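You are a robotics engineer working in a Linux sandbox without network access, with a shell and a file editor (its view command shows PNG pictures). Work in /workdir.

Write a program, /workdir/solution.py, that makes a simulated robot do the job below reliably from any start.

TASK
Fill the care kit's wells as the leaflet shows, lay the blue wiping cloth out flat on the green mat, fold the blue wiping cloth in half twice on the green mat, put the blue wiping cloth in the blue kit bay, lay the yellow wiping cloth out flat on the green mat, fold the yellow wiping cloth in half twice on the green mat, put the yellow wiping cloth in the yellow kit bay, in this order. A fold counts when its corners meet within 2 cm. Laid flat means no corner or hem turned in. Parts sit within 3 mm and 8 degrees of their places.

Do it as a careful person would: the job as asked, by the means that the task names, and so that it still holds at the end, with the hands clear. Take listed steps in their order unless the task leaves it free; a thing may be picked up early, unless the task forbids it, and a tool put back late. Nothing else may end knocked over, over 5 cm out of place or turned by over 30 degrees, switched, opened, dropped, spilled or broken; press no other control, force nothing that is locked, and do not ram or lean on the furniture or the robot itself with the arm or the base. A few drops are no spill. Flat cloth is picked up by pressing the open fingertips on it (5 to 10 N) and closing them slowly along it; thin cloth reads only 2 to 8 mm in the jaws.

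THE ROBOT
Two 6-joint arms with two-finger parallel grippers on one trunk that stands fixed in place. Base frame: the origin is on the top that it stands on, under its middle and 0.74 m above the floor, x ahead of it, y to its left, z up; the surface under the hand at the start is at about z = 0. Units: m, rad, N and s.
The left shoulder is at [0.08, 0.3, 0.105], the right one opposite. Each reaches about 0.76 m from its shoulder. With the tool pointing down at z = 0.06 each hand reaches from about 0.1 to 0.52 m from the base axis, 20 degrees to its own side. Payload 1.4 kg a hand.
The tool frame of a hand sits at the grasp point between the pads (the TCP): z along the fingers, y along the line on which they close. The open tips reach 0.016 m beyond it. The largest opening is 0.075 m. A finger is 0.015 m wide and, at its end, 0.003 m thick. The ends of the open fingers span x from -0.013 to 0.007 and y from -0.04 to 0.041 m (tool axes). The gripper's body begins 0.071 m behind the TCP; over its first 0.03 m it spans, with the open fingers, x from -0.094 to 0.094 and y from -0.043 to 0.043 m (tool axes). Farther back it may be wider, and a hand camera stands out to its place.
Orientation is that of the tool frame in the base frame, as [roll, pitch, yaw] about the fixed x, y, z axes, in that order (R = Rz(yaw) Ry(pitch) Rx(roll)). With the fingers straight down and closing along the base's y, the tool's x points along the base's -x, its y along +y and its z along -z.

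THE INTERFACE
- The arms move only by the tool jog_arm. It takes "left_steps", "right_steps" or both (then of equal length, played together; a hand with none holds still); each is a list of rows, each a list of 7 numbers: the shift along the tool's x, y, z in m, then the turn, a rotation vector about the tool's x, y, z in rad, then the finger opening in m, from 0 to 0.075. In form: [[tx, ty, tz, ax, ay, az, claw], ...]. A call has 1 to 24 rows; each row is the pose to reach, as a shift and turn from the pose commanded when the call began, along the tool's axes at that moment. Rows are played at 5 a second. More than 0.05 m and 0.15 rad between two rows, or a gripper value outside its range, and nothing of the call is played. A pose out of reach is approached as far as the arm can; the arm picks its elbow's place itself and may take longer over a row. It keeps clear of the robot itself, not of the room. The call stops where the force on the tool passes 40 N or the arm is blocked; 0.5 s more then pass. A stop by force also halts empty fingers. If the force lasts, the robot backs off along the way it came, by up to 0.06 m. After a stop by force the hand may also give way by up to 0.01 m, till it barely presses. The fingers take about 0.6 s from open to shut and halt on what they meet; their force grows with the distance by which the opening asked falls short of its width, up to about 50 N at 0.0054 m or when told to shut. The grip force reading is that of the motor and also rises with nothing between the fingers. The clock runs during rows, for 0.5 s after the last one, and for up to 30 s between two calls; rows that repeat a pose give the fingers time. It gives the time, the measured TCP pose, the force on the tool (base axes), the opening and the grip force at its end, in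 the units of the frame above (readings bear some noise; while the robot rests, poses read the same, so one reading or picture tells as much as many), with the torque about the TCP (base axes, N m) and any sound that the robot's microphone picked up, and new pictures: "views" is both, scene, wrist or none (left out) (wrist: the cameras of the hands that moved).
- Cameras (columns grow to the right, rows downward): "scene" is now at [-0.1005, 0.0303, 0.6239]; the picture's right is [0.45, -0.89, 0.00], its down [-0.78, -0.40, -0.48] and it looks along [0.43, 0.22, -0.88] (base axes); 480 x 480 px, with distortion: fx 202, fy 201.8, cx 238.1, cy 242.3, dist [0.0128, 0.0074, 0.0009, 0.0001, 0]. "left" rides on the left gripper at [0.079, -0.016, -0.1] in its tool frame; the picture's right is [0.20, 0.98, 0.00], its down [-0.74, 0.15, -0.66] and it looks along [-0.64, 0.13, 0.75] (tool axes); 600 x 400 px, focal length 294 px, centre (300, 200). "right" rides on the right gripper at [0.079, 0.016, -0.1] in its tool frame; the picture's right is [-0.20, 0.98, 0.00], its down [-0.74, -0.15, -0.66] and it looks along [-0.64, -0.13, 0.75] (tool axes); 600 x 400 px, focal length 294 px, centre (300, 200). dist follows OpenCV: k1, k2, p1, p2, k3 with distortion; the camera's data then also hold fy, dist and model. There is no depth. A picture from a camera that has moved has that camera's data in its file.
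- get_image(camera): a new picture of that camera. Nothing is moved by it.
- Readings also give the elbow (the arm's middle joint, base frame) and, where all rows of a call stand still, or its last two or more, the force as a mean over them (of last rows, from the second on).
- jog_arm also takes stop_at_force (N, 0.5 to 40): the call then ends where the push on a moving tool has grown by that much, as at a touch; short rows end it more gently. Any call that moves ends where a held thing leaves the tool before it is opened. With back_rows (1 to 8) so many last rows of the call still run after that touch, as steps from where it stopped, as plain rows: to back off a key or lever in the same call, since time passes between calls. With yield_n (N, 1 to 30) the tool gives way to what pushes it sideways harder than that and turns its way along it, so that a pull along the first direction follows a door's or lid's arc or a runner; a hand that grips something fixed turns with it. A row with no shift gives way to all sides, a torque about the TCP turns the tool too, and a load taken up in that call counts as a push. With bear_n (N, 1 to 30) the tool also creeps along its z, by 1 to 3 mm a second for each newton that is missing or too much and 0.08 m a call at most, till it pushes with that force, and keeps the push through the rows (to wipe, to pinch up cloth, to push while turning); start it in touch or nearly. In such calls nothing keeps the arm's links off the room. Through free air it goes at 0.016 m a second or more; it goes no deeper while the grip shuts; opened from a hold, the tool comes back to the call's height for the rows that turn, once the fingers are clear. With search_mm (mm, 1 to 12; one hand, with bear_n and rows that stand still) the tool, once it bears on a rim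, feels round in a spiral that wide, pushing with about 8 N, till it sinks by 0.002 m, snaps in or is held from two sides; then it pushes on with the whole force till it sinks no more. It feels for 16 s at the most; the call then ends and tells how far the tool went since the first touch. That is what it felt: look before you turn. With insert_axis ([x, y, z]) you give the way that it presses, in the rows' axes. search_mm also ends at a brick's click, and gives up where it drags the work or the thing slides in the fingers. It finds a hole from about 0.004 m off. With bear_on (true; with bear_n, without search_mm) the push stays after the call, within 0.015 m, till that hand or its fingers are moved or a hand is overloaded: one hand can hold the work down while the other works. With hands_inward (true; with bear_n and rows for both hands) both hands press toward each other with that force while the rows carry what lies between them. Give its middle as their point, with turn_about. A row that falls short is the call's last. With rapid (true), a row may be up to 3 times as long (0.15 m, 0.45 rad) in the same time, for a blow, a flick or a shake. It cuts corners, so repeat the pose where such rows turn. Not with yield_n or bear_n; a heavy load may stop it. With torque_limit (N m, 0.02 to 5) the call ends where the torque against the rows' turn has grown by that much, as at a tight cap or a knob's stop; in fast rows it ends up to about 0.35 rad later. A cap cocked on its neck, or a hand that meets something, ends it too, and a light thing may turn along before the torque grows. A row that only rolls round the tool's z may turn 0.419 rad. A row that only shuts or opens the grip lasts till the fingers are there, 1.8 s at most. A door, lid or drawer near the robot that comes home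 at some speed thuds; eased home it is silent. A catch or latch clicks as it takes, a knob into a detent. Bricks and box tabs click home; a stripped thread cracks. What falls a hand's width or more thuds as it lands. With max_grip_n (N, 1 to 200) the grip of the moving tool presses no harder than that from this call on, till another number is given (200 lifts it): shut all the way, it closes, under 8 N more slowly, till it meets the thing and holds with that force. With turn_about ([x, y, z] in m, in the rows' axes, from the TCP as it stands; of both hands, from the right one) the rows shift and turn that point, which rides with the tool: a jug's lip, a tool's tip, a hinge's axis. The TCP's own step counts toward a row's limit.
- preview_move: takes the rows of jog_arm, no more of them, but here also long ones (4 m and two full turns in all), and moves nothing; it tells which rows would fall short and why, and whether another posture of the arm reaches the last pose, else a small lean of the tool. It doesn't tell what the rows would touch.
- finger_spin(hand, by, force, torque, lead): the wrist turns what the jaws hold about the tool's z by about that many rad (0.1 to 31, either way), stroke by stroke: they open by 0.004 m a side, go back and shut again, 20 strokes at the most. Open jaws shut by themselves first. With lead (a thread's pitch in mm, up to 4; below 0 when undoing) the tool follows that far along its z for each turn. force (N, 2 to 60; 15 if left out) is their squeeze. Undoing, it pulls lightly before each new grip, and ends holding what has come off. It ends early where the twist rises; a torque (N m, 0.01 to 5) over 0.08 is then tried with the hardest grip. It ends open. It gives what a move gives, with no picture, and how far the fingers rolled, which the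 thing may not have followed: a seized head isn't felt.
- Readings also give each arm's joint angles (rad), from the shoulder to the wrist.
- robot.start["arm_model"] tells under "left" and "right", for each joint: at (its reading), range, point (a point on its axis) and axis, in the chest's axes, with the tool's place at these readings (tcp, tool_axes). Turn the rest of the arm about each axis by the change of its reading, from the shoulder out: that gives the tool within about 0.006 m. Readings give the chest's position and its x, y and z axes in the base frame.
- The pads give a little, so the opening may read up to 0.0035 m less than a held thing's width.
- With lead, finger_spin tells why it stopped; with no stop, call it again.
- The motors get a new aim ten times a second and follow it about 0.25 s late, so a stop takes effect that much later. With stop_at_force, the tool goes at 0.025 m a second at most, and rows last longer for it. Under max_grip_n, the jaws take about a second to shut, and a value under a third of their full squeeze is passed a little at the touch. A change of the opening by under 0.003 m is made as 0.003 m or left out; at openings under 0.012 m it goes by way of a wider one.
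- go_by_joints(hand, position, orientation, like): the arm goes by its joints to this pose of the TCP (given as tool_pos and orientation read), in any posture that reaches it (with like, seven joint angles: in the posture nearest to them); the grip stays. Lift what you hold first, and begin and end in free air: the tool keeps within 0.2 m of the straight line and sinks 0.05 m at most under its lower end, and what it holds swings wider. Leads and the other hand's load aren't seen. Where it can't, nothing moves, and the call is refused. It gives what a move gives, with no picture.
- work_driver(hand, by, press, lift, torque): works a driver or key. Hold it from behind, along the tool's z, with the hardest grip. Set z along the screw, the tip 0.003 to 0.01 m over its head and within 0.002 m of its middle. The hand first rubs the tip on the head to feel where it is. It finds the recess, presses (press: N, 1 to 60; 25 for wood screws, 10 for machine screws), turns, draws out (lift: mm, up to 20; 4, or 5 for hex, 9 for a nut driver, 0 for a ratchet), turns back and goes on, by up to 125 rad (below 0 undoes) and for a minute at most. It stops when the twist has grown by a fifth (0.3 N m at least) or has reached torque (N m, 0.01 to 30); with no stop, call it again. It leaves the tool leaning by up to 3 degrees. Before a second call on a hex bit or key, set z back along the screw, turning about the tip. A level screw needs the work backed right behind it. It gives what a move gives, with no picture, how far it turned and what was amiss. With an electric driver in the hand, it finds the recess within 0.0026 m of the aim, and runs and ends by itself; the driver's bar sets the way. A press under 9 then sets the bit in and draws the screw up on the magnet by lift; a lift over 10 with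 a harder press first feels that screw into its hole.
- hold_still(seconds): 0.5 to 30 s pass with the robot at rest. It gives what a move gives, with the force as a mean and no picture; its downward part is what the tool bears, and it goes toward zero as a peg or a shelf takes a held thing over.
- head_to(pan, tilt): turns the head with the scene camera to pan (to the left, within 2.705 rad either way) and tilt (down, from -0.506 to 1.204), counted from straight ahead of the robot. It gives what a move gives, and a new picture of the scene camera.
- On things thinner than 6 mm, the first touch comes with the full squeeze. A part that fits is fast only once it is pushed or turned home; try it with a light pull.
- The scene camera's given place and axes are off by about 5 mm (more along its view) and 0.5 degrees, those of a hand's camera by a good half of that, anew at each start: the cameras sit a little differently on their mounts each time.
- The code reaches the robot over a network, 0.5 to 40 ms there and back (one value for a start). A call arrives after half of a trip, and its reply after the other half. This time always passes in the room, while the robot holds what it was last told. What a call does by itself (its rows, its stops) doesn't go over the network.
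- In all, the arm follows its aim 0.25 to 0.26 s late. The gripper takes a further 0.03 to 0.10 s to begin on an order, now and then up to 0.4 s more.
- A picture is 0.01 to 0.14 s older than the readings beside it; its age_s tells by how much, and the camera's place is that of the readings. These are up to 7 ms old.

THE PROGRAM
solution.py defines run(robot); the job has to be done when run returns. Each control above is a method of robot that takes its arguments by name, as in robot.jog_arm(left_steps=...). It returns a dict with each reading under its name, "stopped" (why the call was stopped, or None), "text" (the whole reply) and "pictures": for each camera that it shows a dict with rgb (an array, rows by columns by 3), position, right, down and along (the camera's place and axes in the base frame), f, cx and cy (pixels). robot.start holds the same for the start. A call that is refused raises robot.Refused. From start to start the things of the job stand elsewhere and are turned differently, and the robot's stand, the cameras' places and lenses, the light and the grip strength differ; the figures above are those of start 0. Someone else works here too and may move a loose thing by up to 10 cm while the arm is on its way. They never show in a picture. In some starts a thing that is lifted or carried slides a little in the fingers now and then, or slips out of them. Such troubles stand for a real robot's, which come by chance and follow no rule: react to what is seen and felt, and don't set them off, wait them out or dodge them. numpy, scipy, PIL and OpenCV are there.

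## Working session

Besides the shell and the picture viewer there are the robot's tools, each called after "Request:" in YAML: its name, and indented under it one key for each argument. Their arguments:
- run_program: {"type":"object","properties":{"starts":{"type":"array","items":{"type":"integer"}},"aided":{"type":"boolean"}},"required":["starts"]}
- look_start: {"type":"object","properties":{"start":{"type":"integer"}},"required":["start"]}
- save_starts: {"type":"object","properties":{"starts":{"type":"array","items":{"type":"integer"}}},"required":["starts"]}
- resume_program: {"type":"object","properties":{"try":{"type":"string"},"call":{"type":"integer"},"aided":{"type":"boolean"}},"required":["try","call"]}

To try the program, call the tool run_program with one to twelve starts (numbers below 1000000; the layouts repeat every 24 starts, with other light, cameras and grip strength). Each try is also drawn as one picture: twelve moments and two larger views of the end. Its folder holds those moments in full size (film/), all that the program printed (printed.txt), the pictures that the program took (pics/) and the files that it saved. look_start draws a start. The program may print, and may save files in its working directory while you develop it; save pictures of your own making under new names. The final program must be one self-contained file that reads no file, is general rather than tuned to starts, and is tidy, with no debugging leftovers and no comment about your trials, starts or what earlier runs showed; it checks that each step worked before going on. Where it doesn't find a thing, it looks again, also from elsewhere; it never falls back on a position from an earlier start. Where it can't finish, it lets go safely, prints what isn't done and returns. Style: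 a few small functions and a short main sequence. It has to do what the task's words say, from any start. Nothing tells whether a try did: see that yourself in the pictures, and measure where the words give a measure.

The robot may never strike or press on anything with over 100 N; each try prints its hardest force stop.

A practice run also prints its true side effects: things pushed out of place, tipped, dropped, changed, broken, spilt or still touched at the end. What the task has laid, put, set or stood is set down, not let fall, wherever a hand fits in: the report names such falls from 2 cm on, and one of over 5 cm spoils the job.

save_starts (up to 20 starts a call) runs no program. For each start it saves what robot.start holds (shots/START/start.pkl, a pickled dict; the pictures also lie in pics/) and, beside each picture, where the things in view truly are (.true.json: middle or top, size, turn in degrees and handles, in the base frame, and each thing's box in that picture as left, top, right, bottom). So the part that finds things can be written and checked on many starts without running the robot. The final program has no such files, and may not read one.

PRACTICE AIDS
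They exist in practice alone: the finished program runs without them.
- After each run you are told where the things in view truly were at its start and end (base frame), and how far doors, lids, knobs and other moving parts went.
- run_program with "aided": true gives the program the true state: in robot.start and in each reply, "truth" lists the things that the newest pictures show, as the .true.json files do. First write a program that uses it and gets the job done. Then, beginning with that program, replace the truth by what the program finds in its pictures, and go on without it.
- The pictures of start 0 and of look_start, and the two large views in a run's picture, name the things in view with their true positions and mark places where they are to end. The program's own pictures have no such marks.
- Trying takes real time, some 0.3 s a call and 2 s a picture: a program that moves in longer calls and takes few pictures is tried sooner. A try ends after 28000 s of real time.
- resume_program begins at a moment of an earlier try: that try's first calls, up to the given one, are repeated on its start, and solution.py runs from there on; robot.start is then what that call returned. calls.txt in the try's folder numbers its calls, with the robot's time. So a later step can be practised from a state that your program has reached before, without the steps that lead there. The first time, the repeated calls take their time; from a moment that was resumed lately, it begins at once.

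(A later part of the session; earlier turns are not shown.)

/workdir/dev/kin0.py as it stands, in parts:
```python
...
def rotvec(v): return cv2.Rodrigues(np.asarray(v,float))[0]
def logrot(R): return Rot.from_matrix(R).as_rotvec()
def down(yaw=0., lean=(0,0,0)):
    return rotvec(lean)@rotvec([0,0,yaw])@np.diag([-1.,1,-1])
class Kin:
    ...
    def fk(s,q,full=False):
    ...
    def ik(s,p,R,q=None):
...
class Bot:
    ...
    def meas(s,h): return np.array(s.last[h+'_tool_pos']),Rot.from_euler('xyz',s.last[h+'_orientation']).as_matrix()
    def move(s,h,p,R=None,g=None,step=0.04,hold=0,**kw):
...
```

```bash
cd /workdir; cat >> dev/kin0.py <<'EOF'
def campose(pic): return np.array(pic['position']),np.array([pic['right'],pic['down'],pic['along']]).T
def mount(st,h):
    c,C=campose(st['pictures'][h]); p=np.array(st[h+'_tool_pos']);R=Rot.from_euler('xyz',st[h+'_orientation']).as_matrix()
    return R.T@(c-p),Rot.from_matrix(R.T@C).as_matrix()
def look_pose(K,mt,eye,target,q0=None):
    eye=np.array(eye,float); z=np.array(target)-eye; z/=np.linalg.norm(z); x=np.cross([0.3,1,0],z); x/=np.linalg.norm(x); C0=np.c_[x,np.cross(z,x),z]
    best=None; q0=K.at if q0 is None else np.array(q0)
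    for a in np.arange(0,6.28,0.13):
        R=C0@rotvec([0,0,a])@mt[1].T; p=eye-R@mt[0]
        q,e=K.ik(p,R)
        m=np.delete(np.minimum(q-K.rng[:,0],K.rng[:,1]-q),2).min()
        if e<1e-3 and m>0.04:
            c=np.abs(q-q0).sum()-3*min(m,.3)
            if best is None or c<best[0]: best=(c,p,R,q)
    return best
def goq(b,K,h,q1,**kw):
    q0,_=K.ik(*b.cmd[h],b.last[h+'_joint angles'])
    n=1
    while True:
        path=[K.fk(q0+(q1-q0)*k/n) for k in range(n+1)]; path[0]=b.cmd[h]
        if all(np.linalg.norm(a[0]-c[0])<0.045 and np.linalg.norm(logrot(a[1].T@c[1]))<0.14 for a,c in zip(path,path[1:])): break
        n+=1
    path=path[1:]+[path[-1]]
    while path:
        part,path=path[:20],path[20:]; a,B=b.cmd[h]
        rows=[[*map(float,B.T@(x-a)),*map(float,logrot(B.T@Y)),float(b.grip[h])] for x,Y in part]
        b.last=b.r.jog_arm(**{h+'_steps':rows},**({} if path else kw)); b.cmd[h]=part[-1]
        if b.last['stopped']: print('STOP',b.last['text']); break
    p,R=b.cmd[h]
    m=b.meas(h); print(h,'cmd',p.round(4),'err',((m[0]-p)*1000).round(1),np.degrees(logrot(m[1]@R.T)).round(1),'dq',np.degrees(np.array(b.last[h+'_joint angles'])-q1).round(2),'F',b.last[h+'_ft_force'],'t',b.last['time'])
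    return b.last
EOF
cat > /tmp/t.py <<'EOF'
import sys; sys.path.insert(0,'dev')
from kin0 import *
import pickle
s=pickle.load(open('shots/0/start.pkl','rb'))
K={h:Kin(s['arm_model'][h],np.array([0,0,.105])) for h in('left','right')}
for h,e,t in [('left',(0.3,0.25,0.33),(0.3,0.25,0)),('left',(0.3,0.25,0.38),(0.3,0.25,0)),('left',(0.3,0.25,0.45),(0.3,0.25,0)),('left',(0.3,0.62,0.3),(0.31,0.68,0)),('left',(0.24,0.66,0.3),(-0.05,0.7,0.13)),('left',(0.2,0.6,0.33),(-0.05,0.7,0.13)),('right',(0.3,-0.1,0.3),(0.3,-0.05,0))]:
    b=look_pose(K[h],mount(s,h),e,t); print(e,b and (b[1].round(3),b[3].round(2),b[2][:,2].round(2)))
EOF
python3 /tmp/t.py
```

```text
(0.3, 0.25, 0.33) (array([0.302, 0.245, 0.202]), array([-0.38, -0.14,  0.  ,  1.93,  1.45,  0.86,  1.23]), array([ 0.18, -0.63, -0.75]))
(0.3, 0.25, 0.38) (array([0.304, 0.246, 0.252]), array([-0.37, -0.4 ,  0.  ,  1.92,  1.38,  0.89,  1.74]), array([ 0.4 , -0.52, -0.75]))
(0.3, 0.25, 0.45) None
(0.3, 0.62, 0.3) (array([0.3  , 0.648, 0.175]), array([-0.6 ,  0.5 ,  0.  ,  1.35,  1.31,  2.42, -1.53]), array([-0.43,  0.61, -0.66]))
(0.24, 0.66, 0.3) (array([0.132, 0.678, 0.232]), array([-1.32,  0.22,  0.  ,  1.17,  1.46,  1.97,  1.74]), array([-0.31,  0.35, -0.88]))
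(0.2, 0.6, 0.33) (array([0.108, 0.641, 0.25 ]), array([-1.48, -0.04,  0.  ,  1.43,  1.29,  1.74,  1.46]), array([-0.12,  0.45, -0.88]))
(0.3, -0.1, 0.3) (array([ 0.298, -0.075,  0.174]), array([0.3 , 0.36, 0.  , 1.56, 1.49, 0.75, 0.87]), array([-0.39,  0.65, -0.66]))
```

```bash
cd /workdir; cat > dev/e1.py <<'EOF'
def run(robot):
    import os,time
    print(os.getcwd(), os.listdir('.'))
    b=Bot(robot); st=robot.start
    K={h:Kin(st['arm_model'][h],np.array([0,0,.105])) for h in('left','right')}
    print(robot.preview_move(left_steps=[[0,0,0,0,0,0,0.075],[0,0,-0.3,0,0,0,0.075]])['text'])
    b.move('left',b.cmd['left'][0]+[0,0,0.07],down(0,(0,-0.3,0)))
    print(b.last['text']); print(b.last.keys())
    for h,e,t in [('left',(0.3,0.25,0.38),(0.3,0.25,0)),('left',(0.28,0.0,0.33),(0.28,-0.05,0)),('left',(0.3,0.25,0.38),(0.3,0.25,0)),('left',(0.3,0.62,0.33),(0.31,0.64,0)),('left',(0.24,0.66,0.3),(-0.05,0.7,0.13)),('left',(0.15,0.58,0.3),(-0.05,0.6,0.13)),('left',(0.15,0.76,0.3),(-0.04,0.8,0.13)),('right',(0.3,-0.1,0.3),(0.3,-0.05,0))]:
        s=look_pose(K[h],mount(st,h),e,t,b.last[h+'_joint angles'])
        if s is None: print('no',e); continue
        t0=time.time()
        r=goq(b,K[h],h,s[3],views='wrist'); print(time.time()-t0)
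    r=robot.get_image(camera='scene')
    print(r.get('truth'))
EOF
cat dev/kin0.py dev/e1.py > solution.py
```

```text
(no output)
```

Request:
run_program:
  starts: [0]
  aided: true

```text
start 0: the program ran to its end; ended at 24 s after 10 calls; force stops 0; side effects: none; picture: runs/003_start0/film.png
truly, at the start (base frame, m): defoamer bottle middle [0.209, 0.186, 0.045], turned 72.0 degrees; test strip tube middle [0.269, 0.308, 0.039], turned 76.0 degrees; grease pot middle [0.392, 0.348, 0.024], turned 108.0 degrees; drain stopper middle [0.344, 0.171, 0.022], turned 88.0 degrees; fuse case middle [0.355, 0.264, 0.025], turned 56.0 degrees; hand brush middle [0.43, 0.107, 0.024], turned 112.0 degrees; wiping cloth middle [0.378, -0.049, 0.019], its own corners [[0.423, -0.158, 0.024], [0.366, -0.081, 0.001], [0.276, 0.072, 0.003], [0.41, -0.138, 0.039]], 25% lying open; green mat top [0.335, 0.25, 0.002], turned 90.0 degrees; blue kit bay top [0.412, 0.555, 0.004], turned 90.0 degrees; wiping cloth middle [0.166, -0.065, 0.016], its own corners [[0.281, -0.098, 0.003], [0.185, -0.076, 0.001], [0.16, 0.085, 0.011], [0.046, -0.073, 0.003]], 30% lying open; yellow kit bay top [0.218, 0.555, 0.004], turned 90.0 degrees; care kit tray middle [0.315, 0.597, 0.012], turned 90.0 degrees
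truly, at the end (base frame, m): cleaner bottle middle [0.195, 0.38, 0.057], turned 98.0 degrees; defoamer bottle middle [0.209, 0.186, 0.045], turned 72.0 degrees; test strip tube middle [0.269, 0.308, 0.039], turned 76.0 degrees; grease pot middle [0.392, 0.348, 0.024], turned 108.0 degrees; drain stopper middle [0.344, 0.171, 0.022], turned 88.0 degrees; fuse case middle [0.355, 0.264, 0.025], turned 56.0 degrees; hand brush middle [0.43, 0.107, 0.024], turned 112.0 degrees; wiping cloth middle [0.378, -0.049, 0.019], its own corners [[0.423, -0.158, 0.024], [0.366, -0.081, 0.001], [0.276, 0.072, 0.003], [0.41, -0.138, 0.039]], 25% lying open; green mat top [0.335, 0.25, 0.002], turned 90.0 degrees; blue kit bay top [0.412, 0.555, 0.004], turned 90.0 degrees; wiping cloth middle [0.166, -0.065, 0.016], its own corners [[0.281, -0.098, 0.003], [0.185, -0.076, 0.001], [0.16, 0.085, 0.011], [0.046, -0.073, 0.003]], 30% lying open; leaflet middle [-0.051, 0.657, 0.133], turned 79.0 degrees; care kit tray middle [0.315, 0.597, 0.012], turned 90.0 degrees; parts box middle [-0.172, 0.25, 0.045], turned 91.0 degrees
q [ 0.28  0.17  0.   -0.02 -0.02  0.44  0.45] F [1.1, 1.0, 0.7] t 20.0
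2.5263805389404297
no (0.15, 0.76, 0.3)
right cmd [ 0.2976 -0.0753  0.1737] err [ 1.4 -1.4 -2.7] [-0.4  0.1  0. ] dq [-0.21  0.41  0.   -0.24 -0.01  0.47 -0.18] F [1.6, -1.2, 0.0] t 23.7
4.302218437194824
[{'name': 'cleaner bottle', 'centre': [0.195, 0.38, 0.057], 'size': [0.042, 0.042, 0.11], 'yaw': 98.0, 'tilt': 0, 'foot_top_z': [0.002, 0.112]}, {'name': 'defoamer bottle', 'centre': [0.209, 0.186, 0.045], 'size': [0.032, 0.032, 0.085], 'yaw': 72.0, 'tilt': 0, 'foot_top_z': [0.002, 0.087]}, {'name': 'test strip tube', 'centre': [0.269, 0.308, 0.039], 'size': [0.028, 0.028, 0.074], 'yaw': 76.0, 'tilt': 0, 'foot_top_z': [0.002, 0.076]}, {'name': 'grease pot', 'centre': [0.392, 0.348, 0.024], 'size': [0.048, 0.048, 0.044], 'yaw': 108.0, 'tilt': 0, 'foot_top_z': [0.002, 0.046]}, {'name': 'drain stopper', 'centre': [0.344, 0.171, 0.022], 'size': [0.042, 0.042, 0.04], 'yaw': 88.0, 'tilt': 0, 'foot_top_z': [0.002, 0.042]}, {'name': 'fuse case', 'centre': [0.355, 0.264, 0.025], 'size': [0.046, 0.024, 0.046], 'yaw': 56.0, 'tilt': 0, 'foot_top_z': [0.002, 0.048]}, {'name': 'hand brush', 'centre': [0.43, 0.107, 0.024], 'size': [0.056, 0.03, 0.044], 'yaw': 112.0, 'tilt': 0, 'foot_top_z': [0.002, 0.046]}, {'name': 'wiping cloth', 'centre': [0.378, -0.049, 0.019], 'corners': [[0.276, 0.072, 0.003], [0.383, -0.15, 0.007], [0.423, -0.158, 0.024], [0.304, 0.071, 0.004]], 'top_z': 0.06, 'own_corners': [[0.423, -0.158, 0.024], [0.366, -0.081, 0.001], [0.276, 0.072, 0.003], [0.41, -0.138, 0.039]], 'lies_open': 0.25}, {'name': 'green mat', 'top': [0.335, 0.25, 0.002], 'size': [0.37, 0.37], 'yaw': 90.0}, {'name': 'blue kit bay', 'top': [0.412, 0.555, 0.004], 'size': [0.19, 0.19], 'yaw': 90.0}, {'name': 'wiping cloth', 'centre': [0.166, -0.065, 0.016], 'corners': [[0.046, -0.073, 0.003], [0.16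, -0.135, 0.016], [0.281, -0.098, 0.003], [0.16, 0.085, 0.011]], 'top_z': 0.057, 'own_corners': [[0.281, -0.098, 0.003], [0.185, -0.076, 0.001], [0.16, 0.085, 0.011], [0.046, -0.073, 0.003]], 'lies_open': 0.3}, {'name': 'leaflet', 'centre': [-0.051, 0.657, 0.133], 'size': [0.42, 0.193, 0.265], 'yaw': 79.0, 'tilt': 0, 'foot_top_z': [0.0, 0.265]}, {'name': 'care kit tray', 'centre': [0.315, 0.597, 0.012], 'size': [0.281, 0.392, 0.024], 'yaw': 90.0, 'tilt': 0, 'foot_top_z': [0.0, 0.024]}, {'name': 'parts box', 'centre': [-0.172, 0.25, 0.045], 'size': [0.11, 0.075, 0.09], 'yaw': 91.0, 'tilt': 0, 'foot_top_z': [0.0, 0.09]}]
```

```bash
cd /workdir; ls -R runs/003_start0 | head -60 | tr '\n' ' '; cut -c1-400 runs/003_start0/printed.txt | head -60; cut -c1-200 runs/003_start0/calls.txt | head -5
```

```text
runs/003_start0: calls.txt film film.png pics printed.txt solution.py  runs/003_start0/film: 00_0s.png 01_6s.png 02_6s.png 03_12s.png 04_12s.png 05_18s.png 06_18s.png 07_24s.png 08_24s.png 09_24s.png 10_24s.png 11_24s.png  runs/003_start0/pics: 000_left.json 000_left.png 000_right.json 000_right.png 000_scene.json 000_scene.png 003_left.json 003_left.png 005_left.json 005_left.png 006_left.json 006_left.png 008_left.json 008_left.png 009_left.json 009_left.png 011_left.json 011_left.png 012_right.json 012_right.png 014_scene.json 014_scene.png /workdir/runs/003_start0 ['.link', 'solution.py', 'printed.txt', 'pics']
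left hand would fall short: row 2 (row 2: joint 4 at its end (1 is at the shoulder); short by 0.262 m and 0.0 rad; no clear posture reaches the last pose from here)
left cmd [0.3976 0.2966 0.1802] err [-0.6  0.5 -1.7] [-0.3  0.5  0.1] F [4.7, -1.0, 2.5] w 0.0749 t 1.2
time: 1.2
left_tool_pos: [0.397, 0.2971, 0.1785]
left_orientation: [-3.137, 0.291, -3.138]
left_ft_force: [4.7, -1.0, 2.5]
left_ft_torque: [0.01, 0.04, 0.04]
left_gripper_width: 0.0749
left_grip_force: 0.0
left_joint angles: [0.007, 0.169, 0.0, 1.417, 1.264, 1.567, 0.009]
left_elbow: [0.124, 0.3, 0.3651]
right_tool_pos: [0.3967, -0.2962, 0.1188]
right_orientation: [3.136, -0.039, 3.142]
right_ft_force: [0.5, -0.3, 0.3]
right_ft_torque: [0.01, -0.01, 0.02]
right_gripper_width: 0.0749
right_grip_force: 0.1
right_joint angles: [0.007, 0.464, 0.0, 1.285, 1.433, 1.566, 0.007]
right_elbow: [0.1983, -0.299, 0.3411]
left joints allow a turn about the tool's z of: [2.094, -2.094]
chest position: [0.0, -0.0001, 0.1049]
chest axes: [[1.0, 0.0, 0.0], [0.0, 1.0, 0.0], [0.0, 0.0, 1.0]]
head pan, tilt: [0.469, 1.072]
dict_keys(['stopped', 'text', 'time', 'left_tool_pos', 'left_orientation', 'left_ft_force', 'left_ft_torque', 'left_gripper_width', 'left_grip_force', 'left_joint angles', 'left_elbow', 'right_tool_pos', 'right_orientation', 'right_ft_force', 'right_ft_torque', 'right_gripper_width', 'right_grip_force', 'right_joint angles', 'right_elbow', "left joints allow a turn about the tool's z of", 'chest p
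left cmd [0.3036 0.2463 0.2515] err [ 0.6  0.8 -1. ] [0.4 0.  0. ] dq [ 0.09  0.05  0.   -0.   -0.23  0.32  0.  ] F [1.0, -0.4, 1.2] t 5.7
5.312946796417236
left cmd [ 0.279  -0.0242  0.2037] err [-1.1  1.2  0.4] [ 0.5 -0.3  0.2] dq [ 0.05 -0.5   0.    0.04  0.37  0.58  0.18] F [-1.8, 0.2, -0.6] t 8.6
3.711513042449951
left cmd [0.3036 0.2463 0.2515] err [ 1.4 -0.7  1.2] [-0.2 -0.4  0. ] dq [ 0.2   0.05  0.   -0.   -0.51 -0.25  0.4 ] F [1.0, -0.1, 1.1] t 11.6
3.1312036514282227
left cmd [0.309  0.6283 0.202 ] err [-1.1 -3.8 -1. ] [-0.3  0.1 -0.1] dq [ 0.05 -0.57  0.    0.79  0.21 -0.01 -0.16] F [-0.9, -0.6, 0.1] t 15.1
3.5637271404266357
left cmd [0.1324 0.6777 0.2318] err [ 1.9 -0.8  0.2] [-0.2 -0.3 -0.1] dq [ 0.24  0.13  0.   -0.24  0.31 -0.3   0.18] F [-0.2, -1.8, -1.4] t 18.1
4.2615861892700195
left cmd [0.0556 0.5915 0.2134] err [ 0.4  0.6 -0.4] [0.  0.3 0.2] dq [ 0.28  0.17  0.   -0.02 -0.02  0.44  0.45] F [1.1, 1.0, 0.7] t 20.0
2.5263805389404297
no (0.15, 0.76, 0.3)
right cmd [ 0.2976 -0.0753  0.1737] err [ 1.4 -1.4 -2.7] [-0.4  0.1  0. ] dq [-0.21  0.41  0.   -0.24 -0.01  0.47 -0.18] F [1.6, -1.2, 0.0] t 23.7
4.302218437194824
[{'name': 'cleaner bottle', 'centre': [0.195, 0.38, 0.057], 'size': [0.042, 0.042, 0.11], 'yaw': 98.0, 'tilt': 0, 'foot_top_z': [0.002, 0.112]}, {'name': 'defoamer bottle', 'centre': [0.209, 0.186, 0.045], 'size': [0.032, 0.032, 0.085], 'yaw': 72.0, 'tilt': 0, 'foot_top_z': [0.002, 0.087]}, {'name': 'test strip tube', 'centre': [0.269, 0.308, 0.039], 'size': [0.028, 0.028, 0.074], 'yaw': 76.0, 'ti
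1 0.0 s preview_move
2 1.2 s jog_arm
3 5.7 s jog_arm
4 8.6 s jog_arm
5 11.6 s jog_arm
```

```bash
cd /workdir; cat > dev/mont.py <<'EOF'
#!/usr/bin/env python3
"""mont.py out cols scale files..."""
import sys,os
from PIL import Image,ImageDraw
out,cols,sc,*fs=sys.argv[1:]; cols=int(cols); sc=float(sc)
ims=[Image.open(f).convert('RGB') for f in fs]; ims=[i.resize((int(i.width*sc),int(i.height*sc)),Image.LANCZOS) for i in ims]
w=max(i.width for i in ims);h=max(i.height for i in ims)
M=Image.new('RGB',(w*min(cols,len(ims)),h*((len(ims)+cols-1)//cols)))
for k,(i,f) in enumerate(zip(ims,fs)):
    ImageDraw.Draw(i).text((3,3),os.path.basename(f)[:-4],fill=(255,0,0)); M.paste(i,(w*(k%cols),h*(k//cols)))
M.save(out)
EOF
chmod +x dev/mont.py; P=runs/003_start0/pics; dev/mont.py tmp/a.png 2 1.3 $P/003_left.png $P/005_left.png $P/008_left.png $P/012_right.png; dev/mont.py tmp/b.png 1 2 $P/009_left.png $P/011_left.png
```

```text
(no output)
```

View /workdir/tmp/a.png

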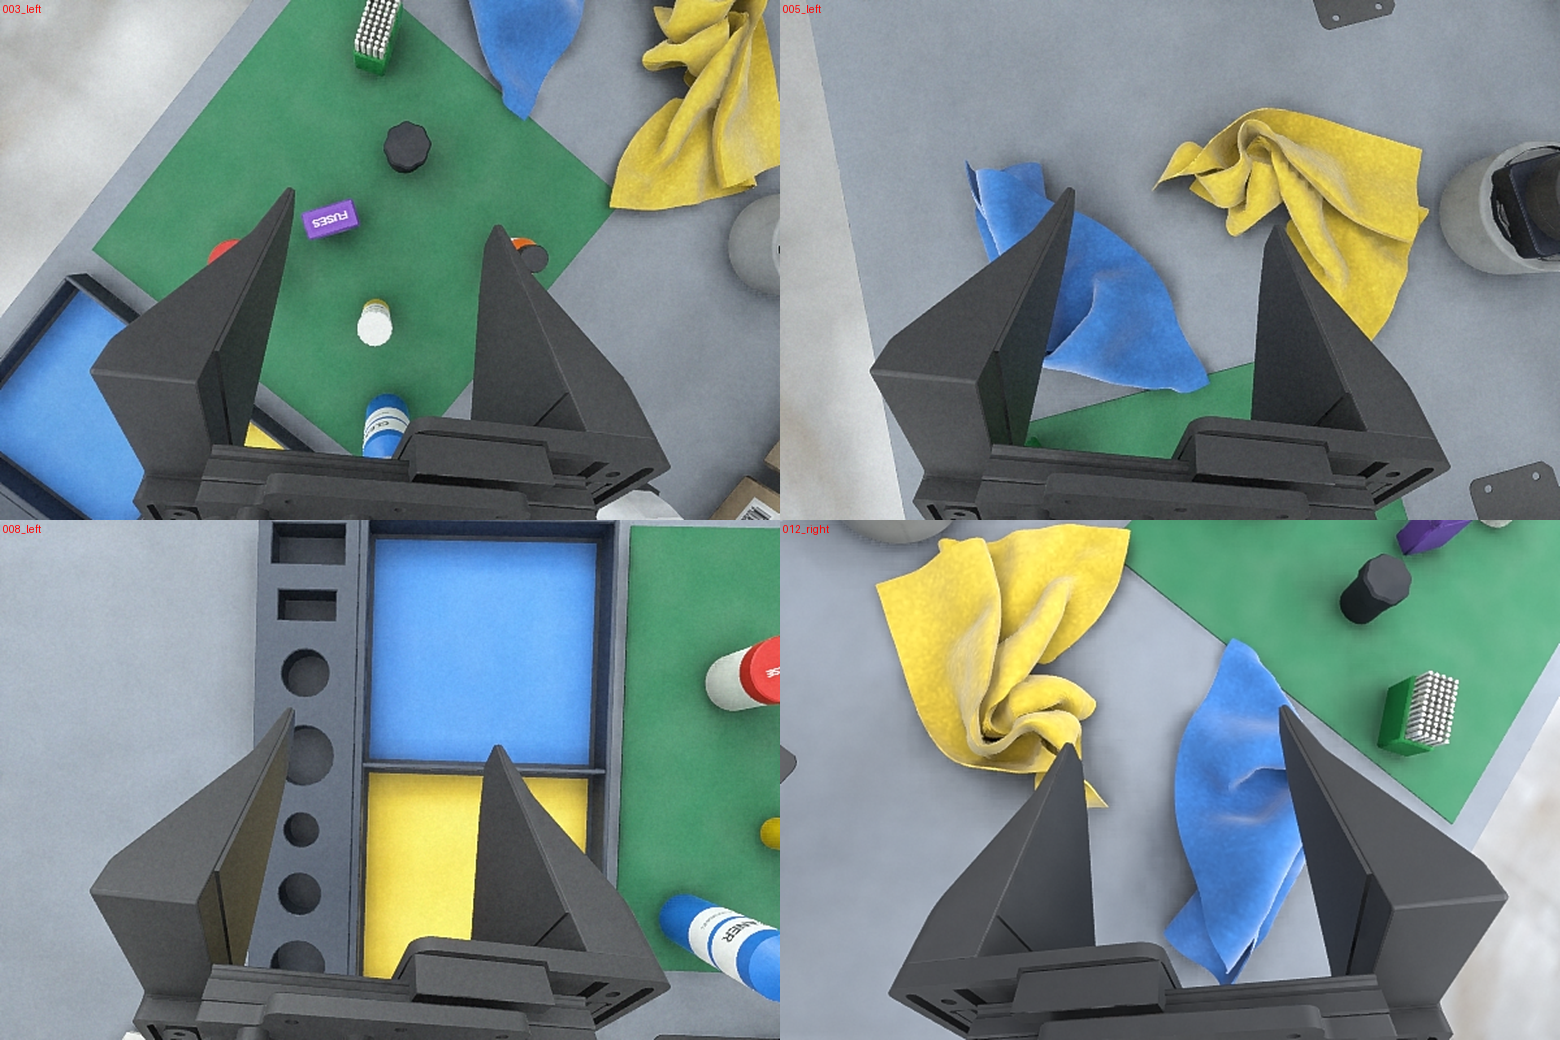

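View /workdir/tmp/b.png

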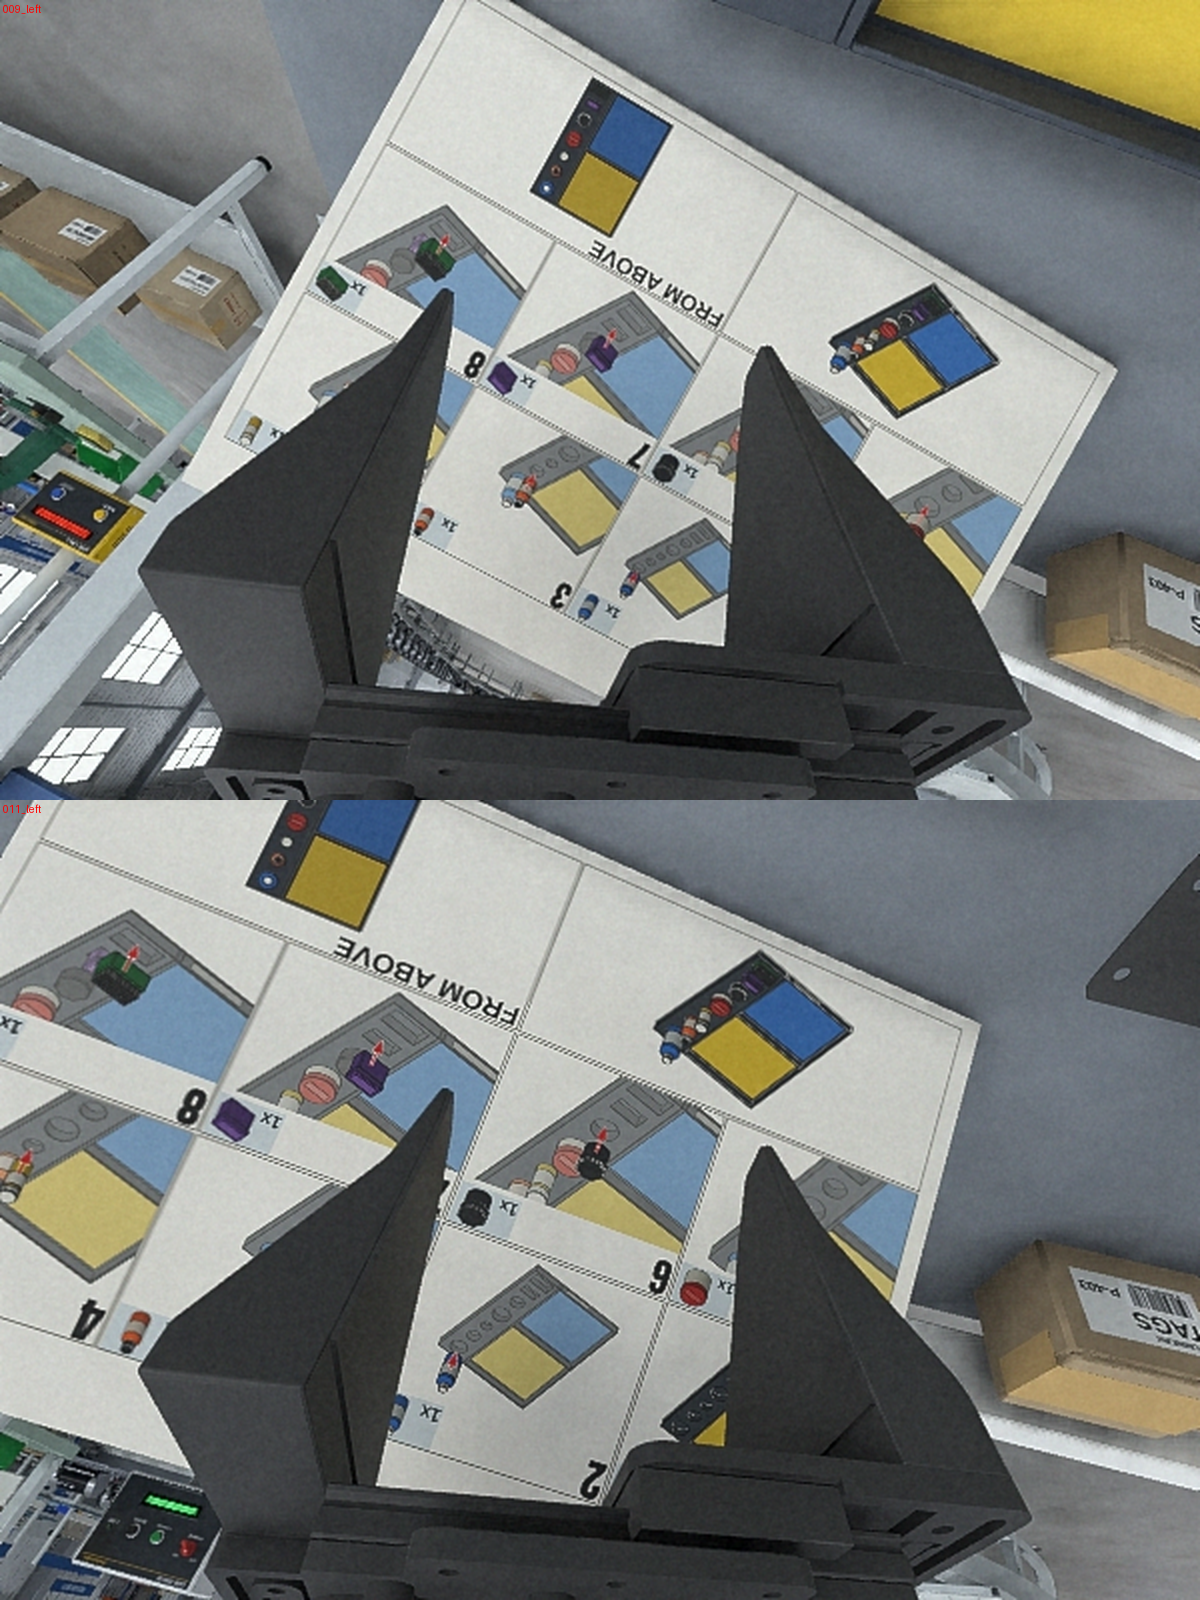

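```bash
cd /workdir; cat > /tmp/t.py <<'EOF'
import sys; sys.path.insert(0,'dev')
from kin0 import *
import pickle,json
rows=[]
for i in range(24):
    s=pickle.load(open(f'shots/{i}/start.pkl','rb')); p=s['pictures']['scene']; c,C=campose(p)
    X,Y=np.meshgrid(np.arange(0.09,0.54,0.001),np.arange(0.76,0.63,-0.001))
    P=(np.stack([X,Y,X*0+0.024],-1)-c)@C
    uv=cv2.projectPoints(P.reshape(-1,3),np.zeros(3),np.zeros(3),np.array([[p['f'],0,p['cx']],[0,p['fy'],p['cy']],[0,0,1]]),p['dist'])[0].reshape(*X.shape,2).astype(np.float32)
    rows.append(cv2.remap(p['rgb'],uv[...,0],uv[...,1],cv2.INTER_CUBIC))
    t=json.load(open(f'shots/{i}/pics/000_scene.true.json'))['things']
    print(i,hash(str([o['own_corners'] for o in t if 'own_corners' in o]))%1000,p['dist'][:2],p.get('model'),end='; ')
im=np.vstack([np.hstack(rows[k:k+3]) for k in range(0,24,3)])
cv2.imwrite('tmp/a.png',(255*(im[...,::-1]/255.)**0.6).astype(np.uint8))
EOF
python3 /tmp/t.py
```

```text
0 668 [0.0128 0.0074] radial; 1 668 [0.0128 0.0074] radial; 2 668 [0.0128 0.0074] radial; 3 668 [0.0128 0.0074] radial; 4 668 [0.0128 0.0074] radial; 5 668 [0.0128 0.0074] radial; 6 668 [0.0128 0.0074] radial; 7 668 [0.0128 0.0074] radial; 8 668 [0.0128 0.0074] radial; 9 668 [0.0128 0.0074] radial; 10 668 [0.0128 0.0074] radial; 11 668 [0.0128 0.0074] radial; 12 668 [0.0128 0.0074] radial; 13 668 [0.0128 0.0074] radial; 14 668 [0.0128 0.0074] radial; 15 668 [0.0128 0.0074] radial; 16 668 [0.0128 0.0074] radial; 17 668 [0.0128 0.0074] radial; 18 668 [0.0128 0.0074] radial; 19 668 [0.0128 0.0074] radial; 20 668 [0.0128 0.0074] radial; 21 668 [0.0128 0.0074] radial; 22 668 [0.0128 0.0074] radial; 23 668 [0.0128 0.0074] radial; 
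```

View /workdir/tmp/a.png

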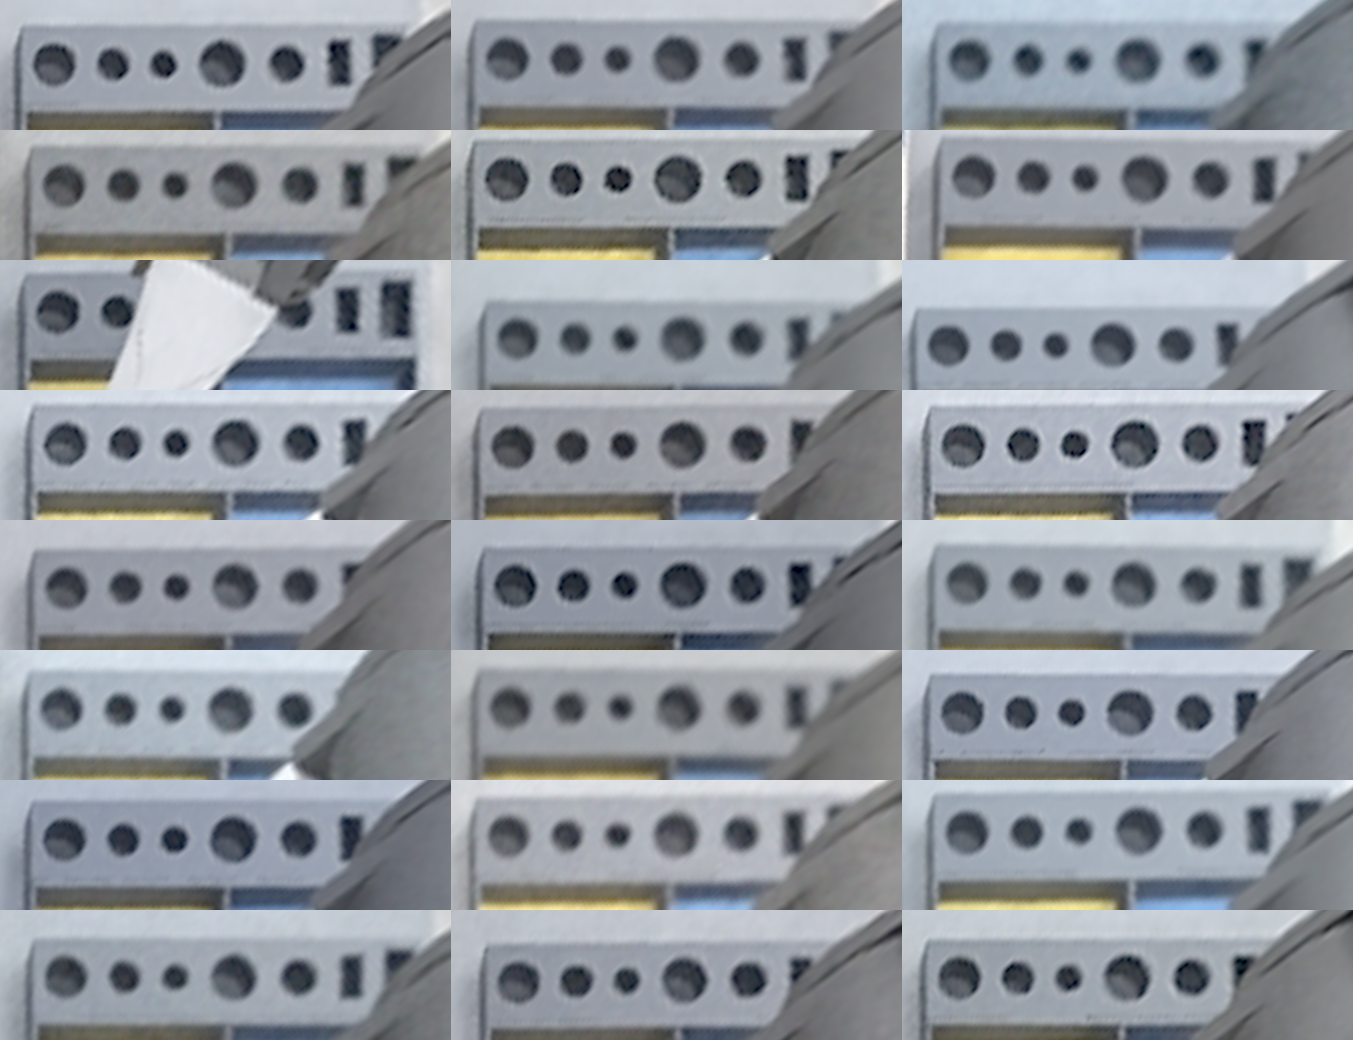

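```bash
cd /workdir
cat > dev/e2.py <<'EOF'
def tr(r):
    for o in r.get('truth',[]):
        if 'own_corners' in o: print('   ',o['own_corners'],o['lies_open'],o['top_z'])
def run(robot):
    import os,time
    b=Bot(robot); st=robot.start; T=time.time()
    K={h:Kin(st['arm_model'][h],np.array([0,0,.105])) for h in('left','right')}
    robot.head_to(pan=0,tilt=0.85)
    b.move('left',b.cmd['left'][0]+[0,0,0.07],down(0,(0,-0.3,0)))
    b.move('right',[0.285,0.056,0.08],down(0.5),g=0.035)
    b.move('right',[0.285,0.056,0.03],hold=1,views='wrist'); print(time.time()-T)
    r=robot.jog_arm(right_steps=[[0,0,0,0,0,0,0.035]]*8,bear_n=6,views='wrist'); print(r['text'].replace('\n','; ')); print(time.time()-T)
    r=robot.jog_arm(right_steps=[[0,0,0,0,0,0,g] for g in np.linspace(0.03,0,8)]+[[0]*7],bear_n=6,views='wrist'); print(r['text'].replace('\n','; ')); print(time.time()-T)
    b.last=r; b.cmd['right']=(np.r_[b.cmd['right'][0][:2],b.meas('right')[0][2]],b.cmd['right'][1]); b.grip['right']=0
    tr(b.move('right',[0.3,0.0,0.12],hold=1,step=0.02,views='both')); print(time.time()-T)
    tr(b.move('right',[0.36,-0.1,0.46],down(0.6)@rotvec([0,-1.3,0]),hold=4,step=0.025,views='both')); print(time.time()-T)
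    tr(b.move('right',[0.3,-0.55,0.03],down(-0.6),hold=1,step=0.025,views='both')); print(time.time()-T)
    b.move('right',[0.3,-0.55,0.03],g=0.04,hold=3)
    tr(b.move('right',[0.3,-0.6,0.14],g=0.04,hold=1,views='both')); print(time.time()-T)
EOF
cat dev/kin0.py dev/e2.py > solution.py
```

```text
(no output)
```

Request:
run_program:
  starts: [0]
  aided: true

```text
start 0: the program ran to its end; ended at 28 s after 12 calls; force stops 0; side effects: none; picture: runs/004_start0/film.png
truly, at the start (base frame, m): defoamer bottle middle [0.209, 0.186, 0.045], turned 72.0 degrees; test strip tube middle [0.269, 0.308, 0.039], turned 76.0 degrees; grease pot middle [0.392, 0.348, 0.024], turned 108.0 degrees; drain stopper middle [0.344, 0.171, 0.022], turned 88.0 degrees; fuse case middle [0.355, 0.264, 0.025], turned 56.0 degrees; hand brush middle [0.43, 0.107, 0.024], turned 112.0 degrees; wiping cloth middle [0.378, -0.049, 0.019], its own corners [[0.423, -0.158, 0.024], [0.366, -0.081, 0.001], [0.276, 0.072, 0.003], [0.41, -0.138, 0.039]], 25% lying open; green mat top [0.335, 0.25, 0.002], turned 90.0 degrees; blue kit bay top [0.412, 0.555, 0.004], turned 90.0 degrees; wiping cloth middle [0.166, -0.065, 0.016], its own corners [[0.281, -0.098, 0.003], [0.185, -0.076, 0.001], [0.16, 0.085, 0.011], [0.046, -0.073, 0.003]], 30% lying open; yellow kit bay top [0.218, 0.555, 0.004], turned 90.0 degrees; care kit tray middle [0.315, 0.597, 0.012], turned 90.0 degrees
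truly, at the end (base frame, m): cleaner bottle middle [0.195, 0.38, 0.057], turned 98.0 degrees; defoamer bottle middle [0.209, 0.186, 0.045], turned 72.0 degrees; test strip tube middle [0.269, 0.308, 0.039], turned 76.0 degrees; grease pot middle [0.392, 0.348, 0.024], turned 108.0 degrees; drain stopper middle [0.344, 0.171, 0.022], turned 88.0 degrees; fuse case middle [0.355, 0.264, 0.025], turned 56.0 degrees; hand brush middle [0.43, 0.107, 0.024], turned 112.0 degrees; wiping cloth middle [0.343, -0.4, 0.001], its own corners [[0.349, -0.217, 0.001], [0.379, -0.352, 0.012], [0.347, -0.537, -0.082], [0.38, -0.315, 0.02]], 37% lying open; green mat top [0.335, 0.25, 0.002], turned 90.0 degrees; blue kit bay top [0.412, 0.555, 0.004], turned 90.0 degrees; wiping cloth middle [0.166, -0.065, 0.016], its own corners [[0.281, -0.098, 0.003], [0.185, -0.076, 0.001], [0.16, 0.085, 0.011], [0.046, -0.073, 0.003]], 30% lying open; care kit tray middle [0.315, 0.597, 0.012], turned 90.0 degrees
0, 0.0], [0.0, 1.0, 0.0], [0.0, 0.0, 1.0]]; head pan, tilt: [0.0, 0.848]
13.8582284450531
time: 11.7; left_tool_pos: [0.3968, 0.2964, 0.1788]; left_orientation: [-3.142, 0.295, 3.14]; left_ft_force: [0.3, 0.3, -0.3]; left_mean force: [0.57, 0.16, 0.17]; left_ft_torque: [-0.01, -0.01, 0.02]; left_gripper_width: 0.0749; left_grip_force: 0.0; left_joint angles: [0.01, 0.164, 0.0, 1.422, 1.26, 1.573, 0.009]; left_elbow: [0.1229, 0.2991, 0.3651]; right_tool_pos: [0.2839, 0.0525, 0.0202]; right_orientation: [3.138, 0.002, -2.646]; right_ft_force: [-0.8, -1.2, 5.7]; right_mean force: [0.12, 0.08, 6.35]; right_ft_torque: [0.01, -0.07, 0.0]; right_gripper_width: 0.0022; right_grip_force: 49.7; right_joint angles: [0.956, 0.78, 0.0, 1.157, 1.201, 1.569, 0.461]; right_elbow: [0.178, -0.1321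, 0.2929]; right joints allow a turn about the tool's z of: [1.571, -2.618]; chest position: [0.0, -0.0001, 0.1049]; chest axes: [[1.0, 0.0, 0.0001], [0.0, 1.0, 0.0], [-0.0001, 0.0, 1.0]]; head pan, tilt: [0.0, 0.848]
30.14813780784607
right cmd [0.3  0.   0.12] err [ -1.3  -0.  -22. ] [-0.4  0.5  0.1] F [-4.3, -3.4, -2.2] w 0.0022 t 13.7
    [[0.445, -0.138, 0.014], [0.36, -0.091, 0.001], [0.3, 0.008, 0.091], [0.416, -0.125, 0.014]] 0.21 0.093
    [[0.281, -0.098, 0.003], [0.185, -0.076, 0.001], [0.16, 0.085, 0.011], [0.046, -0.073, 0.003]] 0.3 0.057
41.33291554450989
right cmd [ 0.36 -0.1   0.46] err [ -0.2   0.  -24.5] [-0.8  1.  -0.3] F [0.5, 0.6, -0.5] w 0.0022 t 18.0
    [[0.38, -0.124, 0.088], [0.337, -0.057, 0.234], [0.357, -0.094, 0.444], [0.349, -0.054, 0.196]] 0.1 0.467
    [[0.281, -0.098, 0.003], [0.185, -0.076, 0.001], [0.16, 0.085, 0.011], [0.046, -0.073, 0.003]] 0.3 0.057
61.40269660949707
right cmd [ 0.3  -0.55  0.03] err [ -1.1   3.  -17.4] [ 0.3 -0.4  0.9] F [0.0, 1.7, 0.2] w 0.0022 t 24.6
    [[0.349, -0.217, 0.001], [0.38, -0.352, 0.011], [0.303, -0.552, 0.007], [0.383, -0.316, 0.013]] 0.38 0.03
    [[0.281, -0.098, 0.003], [0.185, -0.076, 0.001], [0.16, 0.085, 0.011], [0.046, -0.073, 0.003]] 0.3 0.057
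88.6403796672821
right cmd [ 0.3  -0.55  0.03] err [ -0.2   1.2 -17.6] [ 0.1 -0.3  0.4] F [0.0, 0.6, 1.2] w 0.0403 t 26.1
right cmd [ 0.3  -0.6   0.14] err [ -0.1   2.2 -17.8] [-0.2 -0.4 -0.2] F [-1.0, 2.2, -0.2] w 0.0403 t 27.7
    [[0.349, -0.217, 0.001], [0.379, -0.352, 0.012], [0.347, -0.537, -0.082], [0.38, -0.315, 0.02]] 0.37 0.024
    [[0.281, -0.098, 0.003], [0.185, -0.076, 0.001], [0.16, 0.085, 0.011], [0.046, -0.073, 0.003]] 0.3 0.057
97.77065825462341
```

```bash
cd /workdir; P=runs/004_start0/pics; ls $P/*.png | xargs -n1 basename | tr '\n' ' '; dev/mont.py tmp/a.png 4 0.7 $(ls $P/*right.png | tail -n +2) $(ls $P/*scene.png | tail -n 5)
```

```text
000_left.png 000_right.png 000_scene.png 001_scene.png 004_right.png 005_right.png 007_right.png 008_right.png 008_scene.png 009_right.png 009_scene.png 012_right.png 012_scene.png 014_right.png 014_scene.png 
```

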